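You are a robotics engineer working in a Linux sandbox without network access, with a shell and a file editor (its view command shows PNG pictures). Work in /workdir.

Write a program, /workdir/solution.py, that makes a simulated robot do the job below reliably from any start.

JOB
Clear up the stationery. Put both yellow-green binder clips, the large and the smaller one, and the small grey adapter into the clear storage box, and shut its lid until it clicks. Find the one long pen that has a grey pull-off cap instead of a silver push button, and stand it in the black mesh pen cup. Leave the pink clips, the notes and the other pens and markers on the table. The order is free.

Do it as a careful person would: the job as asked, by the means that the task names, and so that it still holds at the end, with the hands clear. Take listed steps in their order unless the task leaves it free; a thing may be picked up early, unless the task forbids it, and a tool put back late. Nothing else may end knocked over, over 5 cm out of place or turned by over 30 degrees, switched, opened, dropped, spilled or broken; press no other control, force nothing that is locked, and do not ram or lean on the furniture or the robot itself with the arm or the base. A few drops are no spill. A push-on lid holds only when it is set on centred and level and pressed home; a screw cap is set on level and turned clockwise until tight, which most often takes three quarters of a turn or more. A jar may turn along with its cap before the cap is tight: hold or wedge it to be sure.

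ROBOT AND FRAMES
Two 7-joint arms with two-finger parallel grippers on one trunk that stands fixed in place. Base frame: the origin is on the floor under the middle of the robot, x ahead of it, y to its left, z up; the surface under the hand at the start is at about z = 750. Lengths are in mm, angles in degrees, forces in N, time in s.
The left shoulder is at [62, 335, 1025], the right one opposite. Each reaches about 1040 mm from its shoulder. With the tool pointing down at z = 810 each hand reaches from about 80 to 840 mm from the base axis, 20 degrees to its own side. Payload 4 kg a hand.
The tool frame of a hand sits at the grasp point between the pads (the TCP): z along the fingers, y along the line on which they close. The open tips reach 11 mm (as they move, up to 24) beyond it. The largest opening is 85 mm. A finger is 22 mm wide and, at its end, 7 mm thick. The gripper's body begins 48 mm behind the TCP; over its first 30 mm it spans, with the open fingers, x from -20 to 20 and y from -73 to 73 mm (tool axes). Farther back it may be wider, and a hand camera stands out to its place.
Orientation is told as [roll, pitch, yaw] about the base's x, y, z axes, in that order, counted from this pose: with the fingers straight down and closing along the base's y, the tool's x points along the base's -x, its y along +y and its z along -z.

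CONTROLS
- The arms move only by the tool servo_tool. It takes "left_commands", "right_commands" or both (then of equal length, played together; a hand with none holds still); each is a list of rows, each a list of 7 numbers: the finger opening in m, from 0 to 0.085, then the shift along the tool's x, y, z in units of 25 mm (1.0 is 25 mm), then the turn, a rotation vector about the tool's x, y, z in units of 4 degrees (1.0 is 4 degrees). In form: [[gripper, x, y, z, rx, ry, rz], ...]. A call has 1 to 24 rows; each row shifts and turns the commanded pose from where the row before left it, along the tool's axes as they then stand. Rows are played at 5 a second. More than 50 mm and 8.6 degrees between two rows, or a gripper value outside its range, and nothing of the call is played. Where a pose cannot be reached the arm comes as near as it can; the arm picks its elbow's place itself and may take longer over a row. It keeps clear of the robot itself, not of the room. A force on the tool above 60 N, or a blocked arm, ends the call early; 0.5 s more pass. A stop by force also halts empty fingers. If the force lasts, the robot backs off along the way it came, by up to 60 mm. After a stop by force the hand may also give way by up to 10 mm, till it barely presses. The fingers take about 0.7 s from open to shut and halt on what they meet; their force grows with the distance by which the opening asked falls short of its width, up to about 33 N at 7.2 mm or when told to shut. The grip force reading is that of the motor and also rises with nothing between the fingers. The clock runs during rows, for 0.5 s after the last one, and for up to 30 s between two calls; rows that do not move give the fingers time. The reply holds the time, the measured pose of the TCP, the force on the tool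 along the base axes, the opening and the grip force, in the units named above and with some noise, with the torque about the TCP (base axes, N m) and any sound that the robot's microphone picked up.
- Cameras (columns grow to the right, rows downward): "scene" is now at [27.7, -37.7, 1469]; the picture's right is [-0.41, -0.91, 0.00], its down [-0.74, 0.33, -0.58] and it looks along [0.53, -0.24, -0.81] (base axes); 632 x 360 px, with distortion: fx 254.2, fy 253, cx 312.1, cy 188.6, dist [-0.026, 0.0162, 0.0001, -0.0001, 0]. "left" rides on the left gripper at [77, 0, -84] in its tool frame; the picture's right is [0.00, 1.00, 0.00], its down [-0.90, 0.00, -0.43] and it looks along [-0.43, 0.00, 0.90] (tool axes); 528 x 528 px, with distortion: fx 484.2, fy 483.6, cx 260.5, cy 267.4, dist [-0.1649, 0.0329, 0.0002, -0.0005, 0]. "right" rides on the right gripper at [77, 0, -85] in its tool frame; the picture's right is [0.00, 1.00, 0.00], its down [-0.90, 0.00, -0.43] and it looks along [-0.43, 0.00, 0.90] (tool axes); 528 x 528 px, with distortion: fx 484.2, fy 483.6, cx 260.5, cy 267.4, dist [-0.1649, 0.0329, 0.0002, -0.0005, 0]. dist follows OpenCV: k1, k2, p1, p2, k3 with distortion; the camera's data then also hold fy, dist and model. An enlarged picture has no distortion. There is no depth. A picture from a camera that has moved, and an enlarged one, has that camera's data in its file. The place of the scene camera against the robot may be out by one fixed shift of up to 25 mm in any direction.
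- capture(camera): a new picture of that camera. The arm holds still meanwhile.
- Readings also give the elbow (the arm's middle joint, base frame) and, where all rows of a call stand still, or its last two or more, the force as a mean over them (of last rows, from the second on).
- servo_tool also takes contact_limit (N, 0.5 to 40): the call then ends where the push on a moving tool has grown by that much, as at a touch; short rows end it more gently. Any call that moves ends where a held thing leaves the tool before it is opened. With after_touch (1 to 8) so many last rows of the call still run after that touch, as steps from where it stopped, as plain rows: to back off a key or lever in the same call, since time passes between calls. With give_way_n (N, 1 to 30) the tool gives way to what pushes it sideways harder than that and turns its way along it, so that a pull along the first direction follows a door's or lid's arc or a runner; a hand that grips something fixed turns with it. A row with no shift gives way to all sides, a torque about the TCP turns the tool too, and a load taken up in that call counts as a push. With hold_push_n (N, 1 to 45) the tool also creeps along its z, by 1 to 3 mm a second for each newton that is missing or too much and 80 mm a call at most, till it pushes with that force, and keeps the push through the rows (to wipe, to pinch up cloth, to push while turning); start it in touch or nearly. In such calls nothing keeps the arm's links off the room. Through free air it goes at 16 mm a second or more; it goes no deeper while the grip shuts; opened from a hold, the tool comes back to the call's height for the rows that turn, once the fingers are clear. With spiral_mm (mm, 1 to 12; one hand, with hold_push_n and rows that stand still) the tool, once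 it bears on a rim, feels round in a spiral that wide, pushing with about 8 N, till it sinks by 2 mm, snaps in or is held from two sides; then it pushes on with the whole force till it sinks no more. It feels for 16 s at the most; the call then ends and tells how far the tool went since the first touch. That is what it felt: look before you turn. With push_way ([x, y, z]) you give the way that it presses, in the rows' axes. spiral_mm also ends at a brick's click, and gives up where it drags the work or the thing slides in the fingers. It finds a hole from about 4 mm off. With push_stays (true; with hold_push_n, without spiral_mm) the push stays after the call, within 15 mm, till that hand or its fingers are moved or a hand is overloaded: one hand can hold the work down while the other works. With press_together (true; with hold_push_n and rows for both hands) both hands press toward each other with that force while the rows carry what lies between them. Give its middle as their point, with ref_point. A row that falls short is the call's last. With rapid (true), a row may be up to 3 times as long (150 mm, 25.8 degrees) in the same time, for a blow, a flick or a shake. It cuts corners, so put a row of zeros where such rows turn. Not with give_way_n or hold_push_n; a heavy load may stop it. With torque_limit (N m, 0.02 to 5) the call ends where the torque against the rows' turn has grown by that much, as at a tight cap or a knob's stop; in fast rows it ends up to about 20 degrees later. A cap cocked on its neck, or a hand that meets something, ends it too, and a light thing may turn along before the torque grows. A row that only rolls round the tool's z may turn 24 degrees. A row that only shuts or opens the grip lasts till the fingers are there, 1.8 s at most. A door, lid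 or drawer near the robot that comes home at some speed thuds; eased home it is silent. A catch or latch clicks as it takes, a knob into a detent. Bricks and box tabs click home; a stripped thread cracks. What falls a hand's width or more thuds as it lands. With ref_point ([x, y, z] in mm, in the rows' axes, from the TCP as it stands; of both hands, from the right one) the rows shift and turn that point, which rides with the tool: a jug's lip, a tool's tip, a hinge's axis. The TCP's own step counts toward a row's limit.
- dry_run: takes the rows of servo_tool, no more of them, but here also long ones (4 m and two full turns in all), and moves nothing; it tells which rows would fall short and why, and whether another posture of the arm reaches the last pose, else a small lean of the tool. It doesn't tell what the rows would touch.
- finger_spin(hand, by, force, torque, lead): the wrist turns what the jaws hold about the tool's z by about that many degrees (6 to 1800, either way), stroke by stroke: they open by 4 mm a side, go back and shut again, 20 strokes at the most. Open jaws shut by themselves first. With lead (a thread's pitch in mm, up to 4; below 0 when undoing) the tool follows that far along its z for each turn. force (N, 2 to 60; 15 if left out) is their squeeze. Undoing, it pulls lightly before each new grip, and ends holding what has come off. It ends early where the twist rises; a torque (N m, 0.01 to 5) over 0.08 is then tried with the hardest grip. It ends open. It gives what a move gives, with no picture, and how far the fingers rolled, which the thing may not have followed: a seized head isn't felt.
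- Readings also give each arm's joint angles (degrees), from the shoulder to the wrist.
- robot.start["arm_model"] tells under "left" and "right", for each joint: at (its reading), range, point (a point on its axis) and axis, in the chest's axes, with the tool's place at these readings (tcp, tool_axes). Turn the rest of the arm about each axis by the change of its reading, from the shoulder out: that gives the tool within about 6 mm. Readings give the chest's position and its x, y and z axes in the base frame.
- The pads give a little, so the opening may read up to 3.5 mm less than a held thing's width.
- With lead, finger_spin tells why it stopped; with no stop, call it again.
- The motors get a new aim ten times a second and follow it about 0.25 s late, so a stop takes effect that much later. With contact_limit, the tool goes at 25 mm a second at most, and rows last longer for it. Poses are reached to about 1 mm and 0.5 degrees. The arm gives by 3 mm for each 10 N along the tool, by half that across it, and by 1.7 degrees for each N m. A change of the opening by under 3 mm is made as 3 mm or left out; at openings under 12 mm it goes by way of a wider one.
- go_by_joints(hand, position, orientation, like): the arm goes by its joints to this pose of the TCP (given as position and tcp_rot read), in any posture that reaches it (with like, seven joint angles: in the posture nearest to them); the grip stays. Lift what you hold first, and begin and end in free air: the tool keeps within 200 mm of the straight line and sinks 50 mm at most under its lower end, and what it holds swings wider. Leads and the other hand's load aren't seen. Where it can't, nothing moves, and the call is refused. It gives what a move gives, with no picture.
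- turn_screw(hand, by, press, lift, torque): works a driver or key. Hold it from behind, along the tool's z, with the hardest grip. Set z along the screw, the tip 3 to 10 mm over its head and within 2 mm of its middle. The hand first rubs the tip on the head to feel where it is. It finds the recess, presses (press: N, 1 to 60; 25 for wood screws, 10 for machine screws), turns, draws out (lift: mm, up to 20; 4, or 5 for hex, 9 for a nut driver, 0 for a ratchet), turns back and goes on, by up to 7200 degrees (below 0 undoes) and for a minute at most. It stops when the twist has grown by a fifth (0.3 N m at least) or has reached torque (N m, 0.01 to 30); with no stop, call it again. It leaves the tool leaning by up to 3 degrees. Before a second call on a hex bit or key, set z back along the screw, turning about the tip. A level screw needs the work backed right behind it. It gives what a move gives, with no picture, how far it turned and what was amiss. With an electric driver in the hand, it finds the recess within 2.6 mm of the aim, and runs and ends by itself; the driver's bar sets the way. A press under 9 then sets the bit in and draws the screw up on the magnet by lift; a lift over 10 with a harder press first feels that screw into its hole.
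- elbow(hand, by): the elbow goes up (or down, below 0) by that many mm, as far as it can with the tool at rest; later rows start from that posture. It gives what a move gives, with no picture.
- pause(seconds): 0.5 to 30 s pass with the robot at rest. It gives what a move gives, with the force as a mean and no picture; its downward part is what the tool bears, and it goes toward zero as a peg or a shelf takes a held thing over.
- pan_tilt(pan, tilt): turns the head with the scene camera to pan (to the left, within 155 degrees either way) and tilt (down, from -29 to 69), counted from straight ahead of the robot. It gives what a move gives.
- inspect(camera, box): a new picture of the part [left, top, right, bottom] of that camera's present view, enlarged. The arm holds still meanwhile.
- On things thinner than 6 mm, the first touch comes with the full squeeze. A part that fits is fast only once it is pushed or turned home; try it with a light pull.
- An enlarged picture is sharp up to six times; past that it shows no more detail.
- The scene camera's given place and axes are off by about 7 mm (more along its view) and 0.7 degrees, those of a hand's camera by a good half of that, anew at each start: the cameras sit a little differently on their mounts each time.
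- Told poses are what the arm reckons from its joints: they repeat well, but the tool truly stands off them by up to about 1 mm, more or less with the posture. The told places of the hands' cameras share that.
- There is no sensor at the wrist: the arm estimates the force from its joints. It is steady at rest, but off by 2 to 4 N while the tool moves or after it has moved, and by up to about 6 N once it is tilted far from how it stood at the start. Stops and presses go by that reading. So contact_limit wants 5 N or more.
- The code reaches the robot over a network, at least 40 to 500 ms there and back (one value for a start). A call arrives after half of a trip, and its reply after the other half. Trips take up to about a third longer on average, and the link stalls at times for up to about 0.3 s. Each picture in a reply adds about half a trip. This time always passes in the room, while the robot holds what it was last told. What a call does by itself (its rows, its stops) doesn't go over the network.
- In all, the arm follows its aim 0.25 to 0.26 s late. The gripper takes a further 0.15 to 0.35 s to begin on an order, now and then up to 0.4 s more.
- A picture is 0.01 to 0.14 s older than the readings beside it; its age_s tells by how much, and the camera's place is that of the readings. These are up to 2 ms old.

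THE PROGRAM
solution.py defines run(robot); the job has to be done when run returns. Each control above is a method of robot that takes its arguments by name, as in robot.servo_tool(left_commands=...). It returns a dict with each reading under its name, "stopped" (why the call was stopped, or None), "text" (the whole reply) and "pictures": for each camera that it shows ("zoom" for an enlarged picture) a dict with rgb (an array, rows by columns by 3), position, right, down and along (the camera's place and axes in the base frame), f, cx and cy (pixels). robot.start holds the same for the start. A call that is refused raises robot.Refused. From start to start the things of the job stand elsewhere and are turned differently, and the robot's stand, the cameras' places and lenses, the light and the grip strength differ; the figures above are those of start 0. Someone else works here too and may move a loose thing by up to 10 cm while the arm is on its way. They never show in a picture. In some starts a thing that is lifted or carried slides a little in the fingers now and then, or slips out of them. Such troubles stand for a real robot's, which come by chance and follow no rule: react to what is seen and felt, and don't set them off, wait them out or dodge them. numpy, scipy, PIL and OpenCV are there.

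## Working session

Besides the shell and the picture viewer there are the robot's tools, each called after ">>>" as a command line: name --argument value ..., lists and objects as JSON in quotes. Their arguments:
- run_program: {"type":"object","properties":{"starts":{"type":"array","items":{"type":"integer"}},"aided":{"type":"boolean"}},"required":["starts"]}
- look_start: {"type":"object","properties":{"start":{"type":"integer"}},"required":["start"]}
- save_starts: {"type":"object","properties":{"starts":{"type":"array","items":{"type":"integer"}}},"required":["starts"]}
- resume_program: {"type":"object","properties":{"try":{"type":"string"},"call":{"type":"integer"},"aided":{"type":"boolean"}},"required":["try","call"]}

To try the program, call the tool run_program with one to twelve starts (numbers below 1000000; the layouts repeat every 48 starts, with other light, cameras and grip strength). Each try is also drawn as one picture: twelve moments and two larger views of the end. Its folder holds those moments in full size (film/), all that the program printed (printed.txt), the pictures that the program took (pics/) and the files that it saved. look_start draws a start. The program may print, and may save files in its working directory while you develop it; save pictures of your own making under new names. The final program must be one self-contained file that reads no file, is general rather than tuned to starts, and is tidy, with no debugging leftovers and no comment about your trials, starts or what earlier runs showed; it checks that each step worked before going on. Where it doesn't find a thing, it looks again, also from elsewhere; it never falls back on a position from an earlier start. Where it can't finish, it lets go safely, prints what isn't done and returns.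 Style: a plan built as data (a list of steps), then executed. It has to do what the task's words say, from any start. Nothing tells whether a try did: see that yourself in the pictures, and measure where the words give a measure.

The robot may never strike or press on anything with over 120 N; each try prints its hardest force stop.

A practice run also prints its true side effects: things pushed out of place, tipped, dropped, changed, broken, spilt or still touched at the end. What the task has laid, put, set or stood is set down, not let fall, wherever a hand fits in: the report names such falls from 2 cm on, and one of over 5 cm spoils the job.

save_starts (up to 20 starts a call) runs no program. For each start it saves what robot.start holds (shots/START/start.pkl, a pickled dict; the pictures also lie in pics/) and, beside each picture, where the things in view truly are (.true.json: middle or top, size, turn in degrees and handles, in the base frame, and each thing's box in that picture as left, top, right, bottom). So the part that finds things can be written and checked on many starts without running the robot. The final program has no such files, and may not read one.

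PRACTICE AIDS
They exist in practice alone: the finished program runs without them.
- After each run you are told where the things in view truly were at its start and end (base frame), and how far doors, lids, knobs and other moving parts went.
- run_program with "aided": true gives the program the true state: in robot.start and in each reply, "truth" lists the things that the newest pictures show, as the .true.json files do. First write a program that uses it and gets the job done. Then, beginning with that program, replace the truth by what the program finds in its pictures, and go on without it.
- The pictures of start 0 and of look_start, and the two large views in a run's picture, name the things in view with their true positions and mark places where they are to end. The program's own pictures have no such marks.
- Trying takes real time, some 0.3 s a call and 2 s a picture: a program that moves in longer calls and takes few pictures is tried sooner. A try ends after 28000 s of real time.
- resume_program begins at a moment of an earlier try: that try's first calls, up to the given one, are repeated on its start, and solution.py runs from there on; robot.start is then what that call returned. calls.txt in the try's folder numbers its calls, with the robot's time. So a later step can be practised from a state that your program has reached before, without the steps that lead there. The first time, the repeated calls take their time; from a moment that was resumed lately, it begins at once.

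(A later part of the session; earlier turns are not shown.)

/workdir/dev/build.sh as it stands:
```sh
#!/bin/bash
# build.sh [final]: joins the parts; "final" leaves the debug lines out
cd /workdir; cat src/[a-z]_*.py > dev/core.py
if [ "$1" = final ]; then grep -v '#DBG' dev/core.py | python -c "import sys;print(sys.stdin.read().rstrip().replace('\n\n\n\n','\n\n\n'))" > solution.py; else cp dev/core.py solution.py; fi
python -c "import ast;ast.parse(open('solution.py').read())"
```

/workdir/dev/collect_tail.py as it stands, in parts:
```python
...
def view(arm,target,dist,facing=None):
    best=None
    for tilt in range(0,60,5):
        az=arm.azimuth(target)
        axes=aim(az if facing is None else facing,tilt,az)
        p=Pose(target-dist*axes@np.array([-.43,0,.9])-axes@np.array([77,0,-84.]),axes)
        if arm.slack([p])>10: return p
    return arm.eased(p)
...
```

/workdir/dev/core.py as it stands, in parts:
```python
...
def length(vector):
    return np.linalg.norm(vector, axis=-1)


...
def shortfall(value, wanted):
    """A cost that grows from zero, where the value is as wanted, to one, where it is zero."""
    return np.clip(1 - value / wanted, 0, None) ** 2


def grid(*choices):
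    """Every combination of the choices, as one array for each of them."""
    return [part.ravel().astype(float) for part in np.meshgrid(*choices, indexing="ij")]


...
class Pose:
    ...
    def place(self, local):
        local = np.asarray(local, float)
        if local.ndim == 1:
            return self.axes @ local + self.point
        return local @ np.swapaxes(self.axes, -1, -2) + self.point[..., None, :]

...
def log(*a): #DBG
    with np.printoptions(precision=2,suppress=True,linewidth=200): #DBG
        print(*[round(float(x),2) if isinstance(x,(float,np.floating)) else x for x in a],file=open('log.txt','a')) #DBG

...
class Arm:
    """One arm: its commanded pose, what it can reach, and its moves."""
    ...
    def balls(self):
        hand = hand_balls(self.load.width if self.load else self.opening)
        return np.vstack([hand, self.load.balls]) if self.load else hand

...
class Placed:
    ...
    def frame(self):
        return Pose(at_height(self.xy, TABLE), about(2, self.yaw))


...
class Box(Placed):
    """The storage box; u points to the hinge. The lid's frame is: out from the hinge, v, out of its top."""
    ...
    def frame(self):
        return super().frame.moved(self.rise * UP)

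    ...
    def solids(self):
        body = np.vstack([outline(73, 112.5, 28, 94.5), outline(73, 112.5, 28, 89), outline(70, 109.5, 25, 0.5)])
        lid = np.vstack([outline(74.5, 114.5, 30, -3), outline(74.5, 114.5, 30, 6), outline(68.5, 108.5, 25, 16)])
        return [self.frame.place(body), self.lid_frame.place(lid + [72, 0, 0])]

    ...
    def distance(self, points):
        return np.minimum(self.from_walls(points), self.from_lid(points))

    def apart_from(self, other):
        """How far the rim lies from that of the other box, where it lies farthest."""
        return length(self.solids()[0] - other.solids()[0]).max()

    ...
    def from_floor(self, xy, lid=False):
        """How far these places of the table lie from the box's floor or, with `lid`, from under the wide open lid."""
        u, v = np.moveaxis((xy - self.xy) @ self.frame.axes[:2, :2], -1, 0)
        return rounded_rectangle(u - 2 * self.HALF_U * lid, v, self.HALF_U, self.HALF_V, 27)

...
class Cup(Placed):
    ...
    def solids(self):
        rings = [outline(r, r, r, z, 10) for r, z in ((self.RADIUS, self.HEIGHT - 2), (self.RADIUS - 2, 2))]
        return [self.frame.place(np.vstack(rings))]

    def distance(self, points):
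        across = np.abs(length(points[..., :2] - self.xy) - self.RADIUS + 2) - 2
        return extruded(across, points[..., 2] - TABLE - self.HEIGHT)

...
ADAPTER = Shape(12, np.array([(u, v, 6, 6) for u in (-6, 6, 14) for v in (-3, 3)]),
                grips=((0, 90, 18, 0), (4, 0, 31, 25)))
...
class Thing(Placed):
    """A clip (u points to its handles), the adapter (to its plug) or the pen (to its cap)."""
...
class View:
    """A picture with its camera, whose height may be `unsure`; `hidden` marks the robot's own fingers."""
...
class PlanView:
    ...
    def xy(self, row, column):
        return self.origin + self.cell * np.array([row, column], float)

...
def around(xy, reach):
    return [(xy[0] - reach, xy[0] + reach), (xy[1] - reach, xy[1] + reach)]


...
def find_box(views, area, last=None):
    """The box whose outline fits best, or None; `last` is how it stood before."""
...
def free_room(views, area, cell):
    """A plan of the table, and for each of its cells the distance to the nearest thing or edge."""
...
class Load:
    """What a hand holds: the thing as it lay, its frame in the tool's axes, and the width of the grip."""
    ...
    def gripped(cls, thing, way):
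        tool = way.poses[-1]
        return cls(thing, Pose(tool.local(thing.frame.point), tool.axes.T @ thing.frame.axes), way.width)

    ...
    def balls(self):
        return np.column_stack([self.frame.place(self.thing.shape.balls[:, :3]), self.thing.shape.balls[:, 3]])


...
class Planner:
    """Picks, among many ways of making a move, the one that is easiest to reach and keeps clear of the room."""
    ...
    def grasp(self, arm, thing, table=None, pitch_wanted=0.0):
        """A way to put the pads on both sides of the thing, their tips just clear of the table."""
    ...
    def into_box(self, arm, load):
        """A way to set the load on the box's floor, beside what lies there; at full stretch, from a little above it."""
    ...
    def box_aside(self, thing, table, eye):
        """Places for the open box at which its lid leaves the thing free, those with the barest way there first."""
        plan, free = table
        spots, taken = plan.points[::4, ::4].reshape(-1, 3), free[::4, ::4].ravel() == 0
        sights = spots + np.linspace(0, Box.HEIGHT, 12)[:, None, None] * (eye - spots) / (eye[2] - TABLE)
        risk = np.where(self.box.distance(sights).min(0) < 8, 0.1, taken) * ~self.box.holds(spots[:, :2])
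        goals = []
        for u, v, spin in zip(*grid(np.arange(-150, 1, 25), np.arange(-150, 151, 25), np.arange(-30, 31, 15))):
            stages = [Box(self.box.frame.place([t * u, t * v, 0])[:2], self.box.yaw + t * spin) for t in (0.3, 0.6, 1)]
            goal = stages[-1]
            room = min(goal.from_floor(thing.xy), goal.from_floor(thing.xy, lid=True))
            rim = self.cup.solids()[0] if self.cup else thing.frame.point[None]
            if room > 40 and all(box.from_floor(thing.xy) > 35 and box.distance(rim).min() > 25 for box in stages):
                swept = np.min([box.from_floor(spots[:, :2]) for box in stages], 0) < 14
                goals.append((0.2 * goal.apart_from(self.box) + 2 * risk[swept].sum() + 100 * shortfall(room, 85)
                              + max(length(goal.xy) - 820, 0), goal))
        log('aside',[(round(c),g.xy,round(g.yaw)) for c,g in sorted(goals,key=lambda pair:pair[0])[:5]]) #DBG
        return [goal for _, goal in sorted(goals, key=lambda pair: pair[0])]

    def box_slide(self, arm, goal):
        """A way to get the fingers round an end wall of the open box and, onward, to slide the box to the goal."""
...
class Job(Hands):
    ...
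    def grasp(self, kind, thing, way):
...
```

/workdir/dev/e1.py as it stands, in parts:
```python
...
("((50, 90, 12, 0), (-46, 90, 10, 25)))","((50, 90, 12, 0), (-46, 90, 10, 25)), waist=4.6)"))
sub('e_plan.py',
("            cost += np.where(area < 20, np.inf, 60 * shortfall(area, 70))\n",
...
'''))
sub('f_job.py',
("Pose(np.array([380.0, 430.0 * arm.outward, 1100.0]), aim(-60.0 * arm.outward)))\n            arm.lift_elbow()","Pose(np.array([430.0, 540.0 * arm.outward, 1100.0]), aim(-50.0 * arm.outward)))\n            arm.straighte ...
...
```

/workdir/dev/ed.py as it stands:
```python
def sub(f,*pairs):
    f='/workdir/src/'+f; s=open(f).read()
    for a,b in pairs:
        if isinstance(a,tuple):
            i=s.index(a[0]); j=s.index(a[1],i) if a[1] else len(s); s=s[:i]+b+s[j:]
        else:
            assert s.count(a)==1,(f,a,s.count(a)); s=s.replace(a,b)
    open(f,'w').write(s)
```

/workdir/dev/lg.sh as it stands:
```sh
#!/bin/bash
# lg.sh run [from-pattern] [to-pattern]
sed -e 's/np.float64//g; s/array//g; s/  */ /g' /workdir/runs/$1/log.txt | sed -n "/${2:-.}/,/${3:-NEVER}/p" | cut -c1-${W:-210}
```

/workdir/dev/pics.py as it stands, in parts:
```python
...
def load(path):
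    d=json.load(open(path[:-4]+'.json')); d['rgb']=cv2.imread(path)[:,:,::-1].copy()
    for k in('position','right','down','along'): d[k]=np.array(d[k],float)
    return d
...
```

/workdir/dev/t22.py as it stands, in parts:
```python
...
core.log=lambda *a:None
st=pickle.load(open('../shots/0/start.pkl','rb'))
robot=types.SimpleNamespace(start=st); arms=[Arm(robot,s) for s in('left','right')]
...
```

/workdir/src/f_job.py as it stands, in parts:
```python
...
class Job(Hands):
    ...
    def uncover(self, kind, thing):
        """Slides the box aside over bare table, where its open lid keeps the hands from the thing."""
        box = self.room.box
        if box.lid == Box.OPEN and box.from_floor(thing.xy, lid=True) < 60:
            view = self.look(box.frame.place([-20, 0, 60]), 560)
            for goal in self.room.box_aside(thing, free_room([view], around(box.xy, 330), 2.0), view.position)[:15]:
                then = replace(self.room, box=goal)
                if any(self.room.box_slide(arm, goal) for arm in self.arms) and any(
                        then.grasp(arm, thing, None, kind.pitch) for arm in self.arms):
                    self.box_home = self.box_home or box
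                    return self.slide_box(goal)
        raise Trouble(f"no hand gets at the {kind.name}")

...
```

```bash
cd /workdir/dev && cat > e2.py <<'EOF'
from ed import sub
sub('e_plan.py',
 (('        goals = []\n        for u, v, spin in zip','        log(\'aside\''),
'''        standing = np.vstack([thing.frame.place(thing.shape.balls[:, :3]), *(self.cup.solids() if self.cup else [])])
        goals = []
        for u, v, spin in zip(*grid(np.arange(-150, 1, 25), np.arange(-150, 151, 25), np.arange(-30, 31, 15))):
            stages = [Box(self.box.frame.place([t * u, t * v, 0])[:2], self.box.yaw + t * spin) for t in (0.3, 0.6, 1)]
            goal = stages[-1]
            room = min(goal.from_floor(thing.xy), goal.from_floor(thing.xy, lid=True))
            if room > 40 and all(box.distance(standing).min() > 15 for box in stages):
                swept = np.min([box.from_floor(spots[:, :2]) for box in stages], 0) < 14
                goals.append((0.2 * goal.apart_from(self.box) + 2 * risk[swept].sum() + 100 * shortfall(room, 85)
                              + max(length(goal.xy) - 820, 0), goal))
'''))
EOF
python3 e2.py && cd .. && dev/build.sh && cd dev && cat > t24.py <<'EOF'
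import core,pickle,sys,time,types
from core import *
from pics import load
core.log=lambda *a:print(*a)
st=pickle.load(open('../shots/0/start.pkl','rb'))
robot=types.SimpleNamespace(start=st); arms=[Arm(robot,s) for s in('left','right')]
v=View(load('../runs/024_start40/pics/126_right.png'))
b=find_box([v],around(np.array([700.,-100]),330),None); print(b)
t=Thing(np.array([585.,-101]),-88.,ADAPTER); P=Planner(b,Cup(np.array([482.,474])))
t0=time.time(); table=free_room([v],around(b.xy,330),2.0); G=P.box_aside(t,table,v.position); print(len(G),time.time()-t0)
c=lambda w:'%4.0f'%w.cost if w else '  --'
for g in G[:8]:
    Q=replace(P,box=g)
    gr=[Q.grasp(a,t) for a in arms]
    print(g.xy.round(),round(g.yaw),'slide',[c(P.box_slide(a,g)) for a in arms],'back',[c(Q.box_slide(a,b)) for a in arms],'grasp',[c(w) for w in gr],'into',[c(w and Q.into_box(w.arm,Load.gripped(t,w))) for w in gr])
plan,free=table
im=np.uint8(np.clip(np.exp(plan.log)*1.5,0,255))[:,:,::-1].copy(); im[free==0,2]=200
for g,col in((b,(255,255,0)),(G[0],(0,255,0))):
    for s in g.solids():
        px=((s[:24,:2]-plan.origin)/plan.cell)[:,::-1].astype(np.int32); cv2.polylines(im,[px],True,col)
cv2.imwrite('../viz/s.png',cv2.resize(im[::-1,::-1],None,fx=2,fy=2))
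EOF
python3 t24.py
```

```text
box merit 3.23 share 1.00 [ 758.78306854 -103.42406081] -161.2775958089461 182.0 -3.951248353668271 next 2.953732315064278
Box(xy=array([ 758.78306854, -103.42406081]), yaw=np.float64(-161.2775958089461), lid=182.0, rise=0.0)
aside [(50, array([ 790.88140362, -198.13254452]), -146), (55, array([ 806.53394077, -166.43083982]), -146), (55, array([ 782.85681985, -174.45542359]), -146), (58, array([ 782.85681985, -174.45542359]), -131), (59, array([ 790.88140362, -198.13254452]), -161)]
271 0.4438498020172119
[ 791. -198.] -146 slide ['  --', '  15'] back ['  --', '  14'] grasp ['   4', '   4'] into [' 239', '  16']
[ 807. -166.] -146 slide ['  77', '  15'] back ['  77', '  14'] grasp ['   4', '   4'] into [' 228', '  25']
[ 783. -174.] -146 slide ['  46', '  15'] back ['  57', '  14'] grasp ['   4', '   4'] into ['  77', '  18']
[ 783. -174.] -131 slide ['  --', '  15'] back ['  --', '  13'] grasp ['   4', '   4'] into [' 203', '  14']
[ 791. -198.] -161 slide ['  19', '  15'] back ['  19', '  15'] grasp ['   4', '   4'] into [' 225', '  21']
[ 775. -151.] -131 slide ['  --', '  15'] back ['  --', '  13'] grasp ['   9', '   9'] into ['  60', '  15']
[ 791. -198.] -131 slide ['  --', '  15'] back ['  --', '  13'] grasp ['   4', '   4'] into [' 226', '  14']
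[ 815. -190.] -146 slide ['  --', '  15'] back ['  --', '  14'] grasp ['   4', '   4'] into ['  --', '  26']
```

View /workdir/viz/s.png

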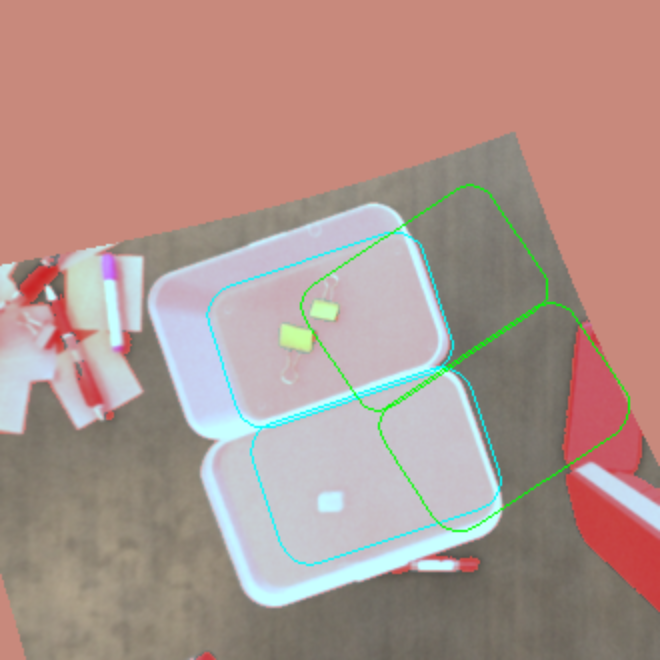

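>>> run_program --starts '[40,88,136]' --aided true

```text
start 40: the program ran to its end; ended at 375 s after 189 calls; force stops 0; side effects: none; picture: runs/027_start40/film.png
truly, at the start (base frame, mm): large binder clip middle [669.0, 87.0, 754.0], turned 140.0 degrees; storage box middle [759.0, -101.0, 798.0], turned -161.0 degrees; medium binder clip middle [534.0, 132.0, 753.0], turned -22.0 degrees; adapter middle [585.0, -101.0, 756.0], turned -88.0 degrees; storage box lid middle [622.0, -148.0, 827.0], turned to 182.3 degrees (shut 0.0, open 182.0); capped pen middle [520.0, -185.0, 755.0], turned 0.0 degrees; pen cup middle [482.0, 474.0, 799.0], turned -140.0 degrees; medium green clip jaw middle [535.0, 131.0, 756.0], turned to -0.0 degrees (shut 0.0, open 36.0); upper medium green clip handle middle [555.0, 123.0, 754.0], turned to -0.0 degrees (shut 0.0, open 163.0); lower medium green clip handle middle [555.0, 123.0, 751.0], turned to -0.0 degrees (shut 0.0, open 163.0); upper large green clip handle middle [646.0, 106.0, 754.0], turned to -0.0 degrees (shut 0.0, open 162.0)
truly, at the end (base frame, mm): storage box middle [763.0, -104.0, 798.0], turned -161.0 degrees; adapter middle [770.0, -171.0, 759.0], turned -155.0 degrees; storage box lid middle [765.0, -104.0, 855.0], turned to -0.0 degrees (shut 0.0, open 182.0); capped pen middle [487.0, 473.0, 819.0], turned -97.0 degrees; pen cup middle [482.0, 474.0, 799.0], turned -140.0 degrees; pen cap middle [487.0, 472.0, 875.0], turned -97.0 degrees
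truly, parts that move: storage box lid turns from 0 (shut) to 182 (open) degrees: 182.3 at the start, -0 to 182.3 on the way, -0 at the end; medium green clip jaw turns from 0 (shut) to 36 (open) degrees: -0 at the start, -0 to -0 on the way, -0 at the end; upper medium green clip handle turns from 0 (shut) to 163 (open) degrees: -0 at the start, -0 to -0 on the way, -0 at the end; lower medium green clip handle turns from 0 (shut) to 163 (open) degrees: -0 at the start, -0 to -0 on the way, -0 at the end; upper large green clip handle turns from 0 (shut) to 162 (open) degrees: -0 at the start, -0 to -0 on the way, -0 at the end; small pink clip jaw turns from 0 (shut) to 36 (open) degrees: -0 at the start, -0 to -0 on the way, -0 at the end; black pen refill slides from 0 (shut) to 7 (open) mm: -0 at the start, -0 to -0 on the way, -0 at the end; upper small pink clip handle turns from 0 (shut) to 165 (open) degrees: -0 at the start, -0 to -0 on the way, -0 at the end
Done.

start 88: the program ran to its end; ended at 365 s after 188 calls; force stops 0; side effects: none; picture: runs/027_start88/film.png
truly, at the start (base frame, mm): large binder clip middle [669.0, 87.0, 754.0], turned 140.0 degrees; storage box middle [759.0, -101.0, 798.0], turned -161.0 degrees; medium binder clip middle [534.0, 132.0, 753.0], turned -22.0 degrees; adapter middle [585.0, -101.0, 756.0], turned -88.0 degrees; storage box lid middle [622.0, -148.0, 827.0], turned to 182.3 degrees (shut 0.0, open 182.0); capped pen middle [520.0, -185.0, 755.0], turned 0.0 degrees; pen cup middle [482.0, 474.0, 799.0], turned -140.0 degrees; pen cap middle [521.0, -129.0, 755.0], turned 0.0 degrees
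truly, at the end (base frame, mm): storage box middle [766.0, -100.0, 798.0], turned -159.0 degrees; adapter middle [822.0, -144.0, 759.0], turned -123.0 degrees; storage box lid middle [768.0, -100.0, 855.0], turned to -0.0 degrees (shut 0.0, open 182.0); capped pen middle [484.0, 471.0, 819.0], turned -97.0 degrees; pen cup middle [482.0, 474.0, 799.0], turned -140.0 degrees; pen cap middle [484.0, 470.0, 875.0], turned -97.0 degrees
truly, parts that move: storage box lid turns from 0 (shut) to 182 (open) degrees: 182.3 at the start, -0 to 182.3 on the way, -0 at the end; large green clip jaw turns from 0 (shut) to 36 (open) degrees: -0 at the start, -0 to -0 on the way, -0 at the end; upper large green clip handle turns from 0 (shut) to 162 (open) degrees: -0 at the start, -0 to -0 on the way, -0 at the end; lower large green clip handle turns from 0 (shut) to 162 (open) degrees: -0 at the start, -0 to -0 on the way, -0 at the end; upper medium green clip handle turns from 0 (shut) to 163 (open) degrees: -0 at the start, -0 to -0 on the way, -0 at the end; medium green clip jaw turns from 0 (shut) to 36 (open) degrees: -0 at the start, -0 to -0 on the way, -0 at the end; lower medium green clip handle turns from 0 (shut) to 163 (open) degrees: -0 at the start, -0 to -0 on the way, -0 at the end; small pink clip jaw turns from 0 (shut) to 36 (open) degrees: -0 at the start, -0 to -0 on the way, -0 at the end
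Done.

start 136: the program ran to its end; ended at 338 s after 188 calls; force stops 0; side effects: none; picture: runs/027_start136/film.png
truly, at the start (base frame, mm): large binder clip middle [669.0, 87.0, 754.0], turned 140.0 degrees; storage box middle [759.0, -101.0, 798.0], turned -161.0 degrees; medium binder clip middle [534.0, 132.0, 753.0], turned -22.0 degrees; adapter middle [585.0, -101.0, 756.0], turned -88.0 degrees; storage box lid middle [622.0, -148.0, 827.0], turned to 182.3 degrees (shut 0.0, open 182.0); capped pen middle [520.0, -185.0, 755.0], turned 0.0 degrees; pen cup middle [482.0, 474.0, 799.0], turned -140.0 degrees; pen cap middle [521.0, -129.0, 755.0], turned 0.0 degrees
truly, at the end (base frame, mm): storage box middle [764.0, -100.0, 798.0], turned -160.0 degrees; adapter middle [775.0, -167.0, 759.0], turned -146.0 degrees; storage box lid middle [766.0, -99.0, 855.0], turned to -0.0 degrees (shut 0.0, open 182.0); capped pen middle [483.0, 477.0, 819.0], turned -97.0 degrees; pen cup middle [482.0, 474.0, 799.0], turned -140.0 degrees; pen cap middle [483.0, 476.0, 875.0], turned -97.0 degrees
truly, parts that move: storage box lid turns from 0 (shut) to 182 (open) degrees: 182.3 at the start, -0 to 182.3 on the way, -0 at the end; large green clip jaw turns from 0 (shut) to 36 (open) degrees: -0 at the start, -0 to -0 on the way, -0 at the end; upper large green clip handle turns from 0 (shut) to 162 (open) degrees: -0 at the start, -0 to -0 on the way, -0 at the end; lower large green clip handle turns from 0 (shut) to 162 (open) degrees: -0 at the start, -0 to -0 on the way, -0 at the end; upper medium green clip handle turns from 0 (shut) to 163 (open) degrees: -0 at the start, -0 to -0 on the way, -0 at the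 end; lower medium green clip handle turns from 0 (shut) to 163 (open) degrees: -0 at the start, -0 to -0 on the way, -0 at the end; black pen button slides from 0 (shut) to 7 (open) mm: -0 at the start, -0 to -0 on the way, -0 at the end; medium green clip jaw turns from 0 (shut) to 36 (open) degrees: -0 at the start, -0 to -0 on the way, -0 at the end
Done.
```

```bash
cd /workdir && W=170 dev/lg.sh 027_start40 2>&1 | sed -n '/put the adapter/,/press the lid/p' | cut -c1-190; cat runs/027_start{40,88,136}/printed.txt
```

```text
== STEP put the adapter into the box 117.8
see adapter []
see adapter []
camera left [-3.44 3.73 2.86] 0.58
see adapter [(([ 585.39, -106.93]), 270, 12, 0.47)]
camera left [-3.44 3.77 2.66] 0.63
aside [(78, ([ 798.07, -142.85]), -131), (80, ([ 790.42, -198.22]), -146), (81, ([ 813.74, -111.15]), -131), (84, ([ 790.06, -119.17]), -131), (84, ([ 806.09, -166.53]), 
approach right [713.03 -4.82 854.59] [18.69 15. 18.69] cost 8.73 open 36.0 t 123.8
lowered None [0.97 0.42 0.11] [-2.4, -2.1, 1.4] w 35.5
wall grip 2.8 [-1.7, -2.2, 2.0]
 TRUTH large binder clip [ 777. -122. 757. -163. 4.]
 TRUTH storage box [ 799. -144. 798. -131. 0.]
 TRUTH medium binder clip [ 838. -154. 756. 16. 3.]
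 TRUTH storage box lid [ 703. -253. 827. 182.3 0. ]
box merit 3.10 share 1.00 [ 798.27 -145.09] -131.31 182.0 0.38 next 1.1
box Box(xy=([ 798.27, -145.09]), yaw=(-131.30875098974377), lid=182.0, rise=0.0)
see adapter [(([ 585.59, -104.03]), 90, 12, 0.89)]
approach right [ 585.59 -104.03 775.69] [90. 0. 0.] cost 32.32 open 34.0 t 171.8
see adapter [(([ 584.69, -103.13]), 90, 12, 0.89)]
corrected [-0.9 0.9] 0.0
lowered None [0.11 0.43 0.01] [-1.1, 0.4, 2.2] w 33.5
grip 18.0 of 18 42.2 [-1.1, 0.4, 2.2]
 TRUTH adapter [ 787. -175. 907. -117. 18.] in tool [ 1.77 -0.26 20.57] model [ 0. 0. 20.69]
box merit 1.64 share 1.00 [ 800. -143.26] -131.39 182.0 -2.57 next 0.0
approach right [ 822.31 -193.71 783.31] [ 63.69 18. -25.57] cost 29.01 open 29.0 t 194.0
lowered None [-0.21 0.11 0.49] [-2.5, -0.9, 1.6] w 18.0
 TRUTH adapter [ 831. -197. 759. -126. 0.]
in box adapter [(([ 830.58, -199.6 ]), 54, 12, 0.75)]
== STEP swing the lid over 211.8
box merit 3.09 share 1.00 [ 798.39 -144.99] -131.28 182.0 0.78 next 1.11
box Box(xy=([ 798.39, -144.99]), yaw=(-131.27951556714922), lid=182.0, rise=0.0)
lid swing [120. 92. 18.5] spin 0.0 [[50.0, -40.0], [62.0, -30.0], [62.0, -30.0], [62.0, -30.0], [38.0, -10.0]] cost 23.83
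lid swing [120. -92. 18.5] spin 0.0 [[62.0, 40.0], [62.0, 40.0], [62.0, 40.0], [62.0, 40.0], [38.0, 20.0]] cost 19.76
approach right [711.83 -79.89 855.21] [48.72 7.5 48.72] cost 7.63 open 36.0 t 214.9
lowered None [-0.03 -1.41 0.79] [-1.2, -0.2, 0.3] w 36.5
wall grip 2.8 [-1.5, -1.6, 1.2]
 TRUTH large binder clip [750. -74. 757. 167. 4.]
 TRUTH storage box [ 761. -105. 798. -161. 0.]
 TRUTH medium binder clip [ 796. -140. 756. -15. 3.]
 TRUTH adapter [ 767. -172. 759. -155. 0.]
 TRUTH storage box lid [ 623. -152. 827. 182.3 0. ]
box merit 3.13 share 1.00 [ 760.15 -104.6 ] -160.98 182.0 1.55 next 1.32
box Box(xy=([ 760.15, -104.6 ]), yaw=(-160.98317160680216), lid=182.0, rise=0.0)
lid swing [120. 92. 18.5] spin 0.0 [[50.0, -40.0], [62.0, -30.0], [62.0, -30.0], [62.0, -30.0], [38.0, -10.0]] cost 23.82
lid swing [120. -92. 18.5] spin 0.0 [[62.0, 40.0], [62.0, 40.0], [62.0, 40.0], [62.0, 40.0], [38.0, 20.0]] cost 19.76
approach right [ 597.38 -264.78 790.46] [40. 62. 40.] cost 19.76 open 0.0 t 247.0
swung [-2.9, -3.7, 1.9]
 TRUTH adapter [ 770. -171. 759. -155. 0.]
 TRUTH storage box lid [ 764. -104. 859. 2.8 0. ]
box merit 2.22 share 0.93 [ 763.17 -106.08] -160.76 0.0 5.84 next 0.0
lid angle 50 merit 0.41 expected 25
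box Box(xy=([ 763.17, -106.08]), yaw=(-160.7610453705315), lid=0.0, rise=0.0)
== STEP press the lid shut 296.5
Done.
Done.
Done.
```

View /workdir/runs/027_start40/film.png

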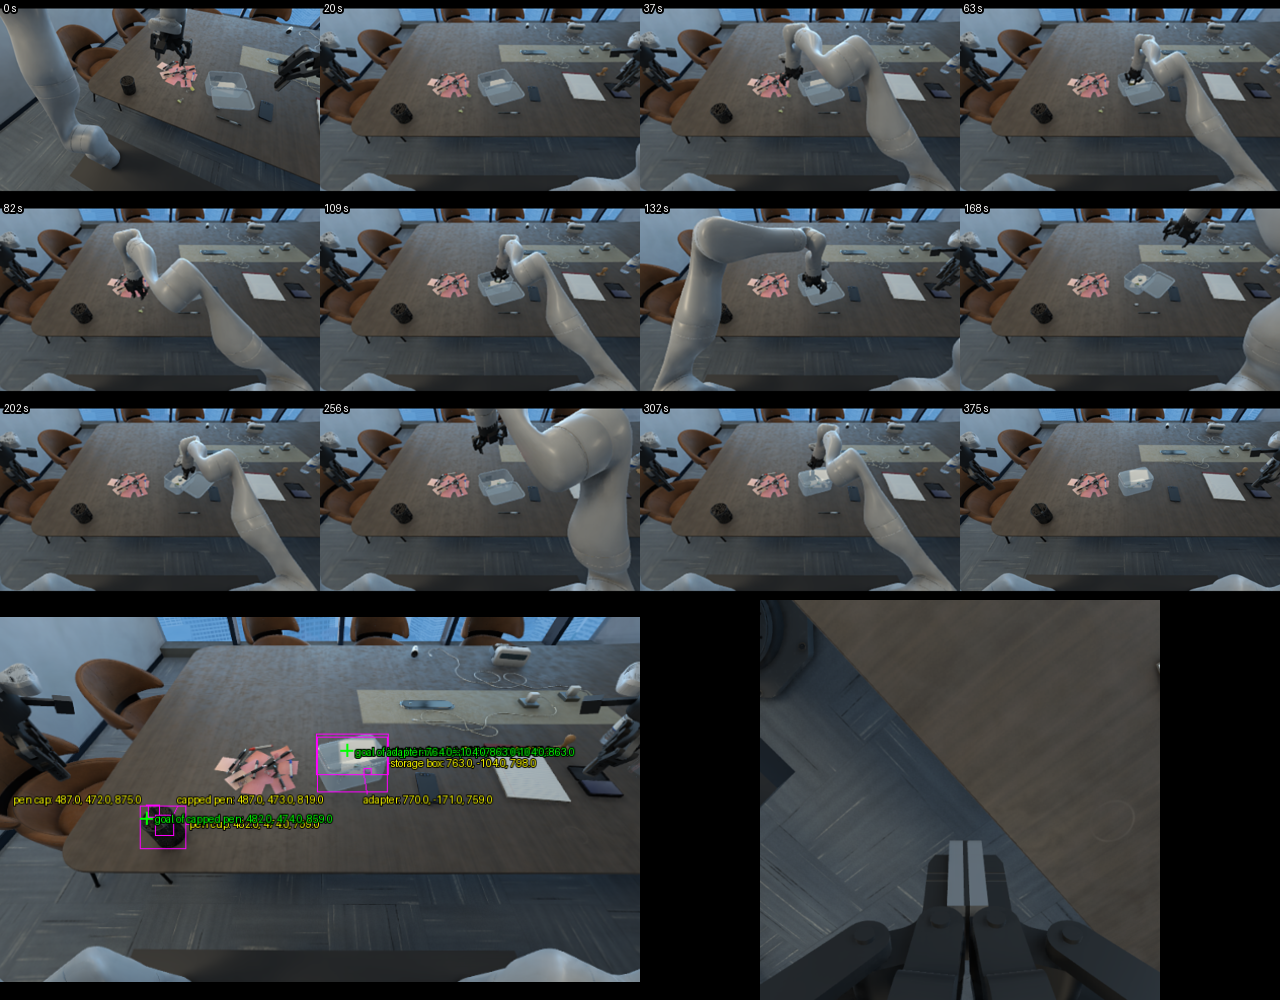

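```bash
cd /workdir/dev && cat > e2.py <<'EOF'
from ed import sub
sub('f_job.py',
 (('            for goal in self.room.box_aside(thing','                    self.box_home = self.box_home or box'),
'''            table = free_room([view], around(box.xy, 330), 2.0)
            for goal in self.room.box_aside(thing, table, view.position)[:15]:
                slides = (self.room.box_slide(arm, goal) for arm in self.arms)
                grasps = (replace(self.room, box=goal).grasp(arm, thing, None, kind.pitch) for arm in self.arms)
                if any(slides) and any(grasps):
'''))
EOF
python3 e2.py && cd .. && dev/build.sh final && python3 dev/tidy.py; wc -l solution.py; diff dev/final_v1.py solution.py
```

```text
lines 1694 long [] dbg []
unused []
headers [True, True, True, True, True, True, True, True] comments []
1694 solution.py
389a390,394
>     def from_floor(self, xy, lid=False):
>         """How far these places of the table lie from the box's floor or, with `lid`, from under the wide open lid."""
>         u, v = np.moveaxis((xy - self.xy) @ self.frame.axes[:2, :2], -1, 0)
>         return rounded_rectangle(u - 2 * self.HALF_U * lid, v, self.HALF_U, self.HALF_V, 27)
> 
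391,392c396,399
<         u, v, _ = self.frame.local(at_height(xy, TABLE))
<         return rounded_rectangle(u, v, self.HALF_U, self.HALF_V, 27) < 0
---
>         return self.from_floor(xy) < 0
> 
>     def covers(self, xy):
>         return self.lid == self.OPEN and self.from_floor(xy, lid=True) < 15
1021a1029,1046
>     def box_aside(self, thing, table, eye):
>         """Places for the open box at which its lid leaves the thing free, those with the barest way there first."""
>         plan, free = table
>         spots, taken = plan.points[::4, ::4].reshape(-1, 3), free[::4, ::4].ravel() == 0
>         sights = spots + np.linspace(0, Box.HEIGHT, 12)[:, None, None] * (eye - spots) / (eye[2] - TABLE)
>         risk = np.where(self.box.distance(sights).min(0) < 8, 0.1, taken) * ~self.box.holds(spots[:, :2])
>         standing = np.vstack([thing.frame.place(thing.shape.balls[:, :3]), *(self.cup.solids() if self.cup else [])])
>         goals = []
>         for u, v, spin in zip(*grid(np.arange(-150, 1, 25), np.arange(-150, 151, 25), np.arange(-30, 31, 15))):
>             stages = [Box(self.box.frame.place([t * u, t * v, 0])[:2], self.box.yaw + t * spin) for t in (0.3, 0.6, 1)]
>             goal = stages[-1]
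>             room = min(goal.from_floor(thing.xy), goal.from_floor(thing.xy, lid=True))
>             if room > 40 and all(box.distance(standing).min() > 15 for box in stages):
>                 swept = np.min([box.from_floor(spots[:, :2]) for box in stages], 0) < 14
>                 goals.append((0.2 * goal.apart_from(self.box) + 2 * risk[swept].sum() + 100 * shortfall(room, 85)
>                               + max(length(goal.xy) - 820, 0), goal))
>         return [goal for _, goal in sorted(goals, key=lambda pair: pair[0])]
> 
1322,1324c1347,1353
<         """The things of this kind that the views show within reach and outside the box, the surest first."""
<         things = [thing for thing in kind.find(views, area, cell)
<                   if 170 < thing.xy[0] < 960 and not self.room.box.holds(thing.xy)]
---
>         """The things of this kind that the views show within reach and outside the box, the surest first.
> 
>         Those under the open lid show only dimly, and are judged more mildly.
>         """
>         box = self.room.box
>         things = [replace(thing, score=thing.score ** 0.5) if box.covers(thing.xy) else thing
>                   for thing in kind.find(views, area, cell) if 170 < thing.xy[0] < 960 and not box.holds(thing.xy)]
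1338a1368,1369
>         if self.room.box.lid == Box.OPEN:
>             yield from self.room.box.frame.place([(2 * Box.HALF_U, v, 0) for v in (-55, 55)])[:, :2]
1372a1404,1417
>     def uncover(self, kind, thing):
>         """Slides the box aside over bare table, where its open lid keeps the hands from the thing."""
>         box = self.room.box
>         if box.lid == Box.OPEN and box.from_floor(thing.xy, lid=True) < 60:
>             view = self.look(box.frame.place([-20, 0, 60]), 560)
>             table = free_room([view], around(box.xy, 330), 2.0)
>             for goal in self.room.box_aside(thing, table, view.position)[:15]:
>                 slides = (self.room.box_slide(arm, goal) for arm in self.arms)
>                 grasps = (replace(self.room, box=goal).grasp(arm, thing, None, kind.pitch) for arm in self.arms)
>                 if any(slides) and any(grasps):
>                     self.box_home = self.box_home or box
>                     return self.slide_box(goal)
>         raise Trouble(f"no hand gets at the {kind.name}")
> 
1374c1419
<         """Slides a thing that the fingers cannot get round into the open, under their tips."""
---
>         """Slides a thing that the fingers cannot get round into the open, or else the box away from it."""
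1377c1422
<             raise Trouble(f"no hand gets at the {kind.name}")
---
>             return self.uncover(kind, thing)
1388c1433
<         for _ in range(6):
---
>         for _ in range(7):
1390c1435
<             if drawn < 2 and (way is None or way.cost > HAND_OVER_COST + 100):
---
>             if drawn < 3 and (way is None or way.cost > HAND_OVER_COST + 100):
1429a1475
>             costs += 300 * shortfall(self.room.box.from_floor(spots[:, :2], lid=True), 90)
1525,1526d1570
<         self.look_at_box()
<         box = self.box_home = self.room.box if self.box_home is None else replace(self.box_home, lid=self.room.box.lid)
1528c1572
<             turned = replace(box, yaw=box.yaw + spin)
---
>             turned = replace(self.box_home, yaw=self.box_home.yaw + spin, lid=Box.OPEN)
1537a1582,1583
>         self.look_at_box()
>         self.box_home = self.box_home or self.room.box
1553c1599,1600
<         self.swing_lid()
---
>         if self.room.box.lid > Box.AJAR:
>             self.swing_lid()
```

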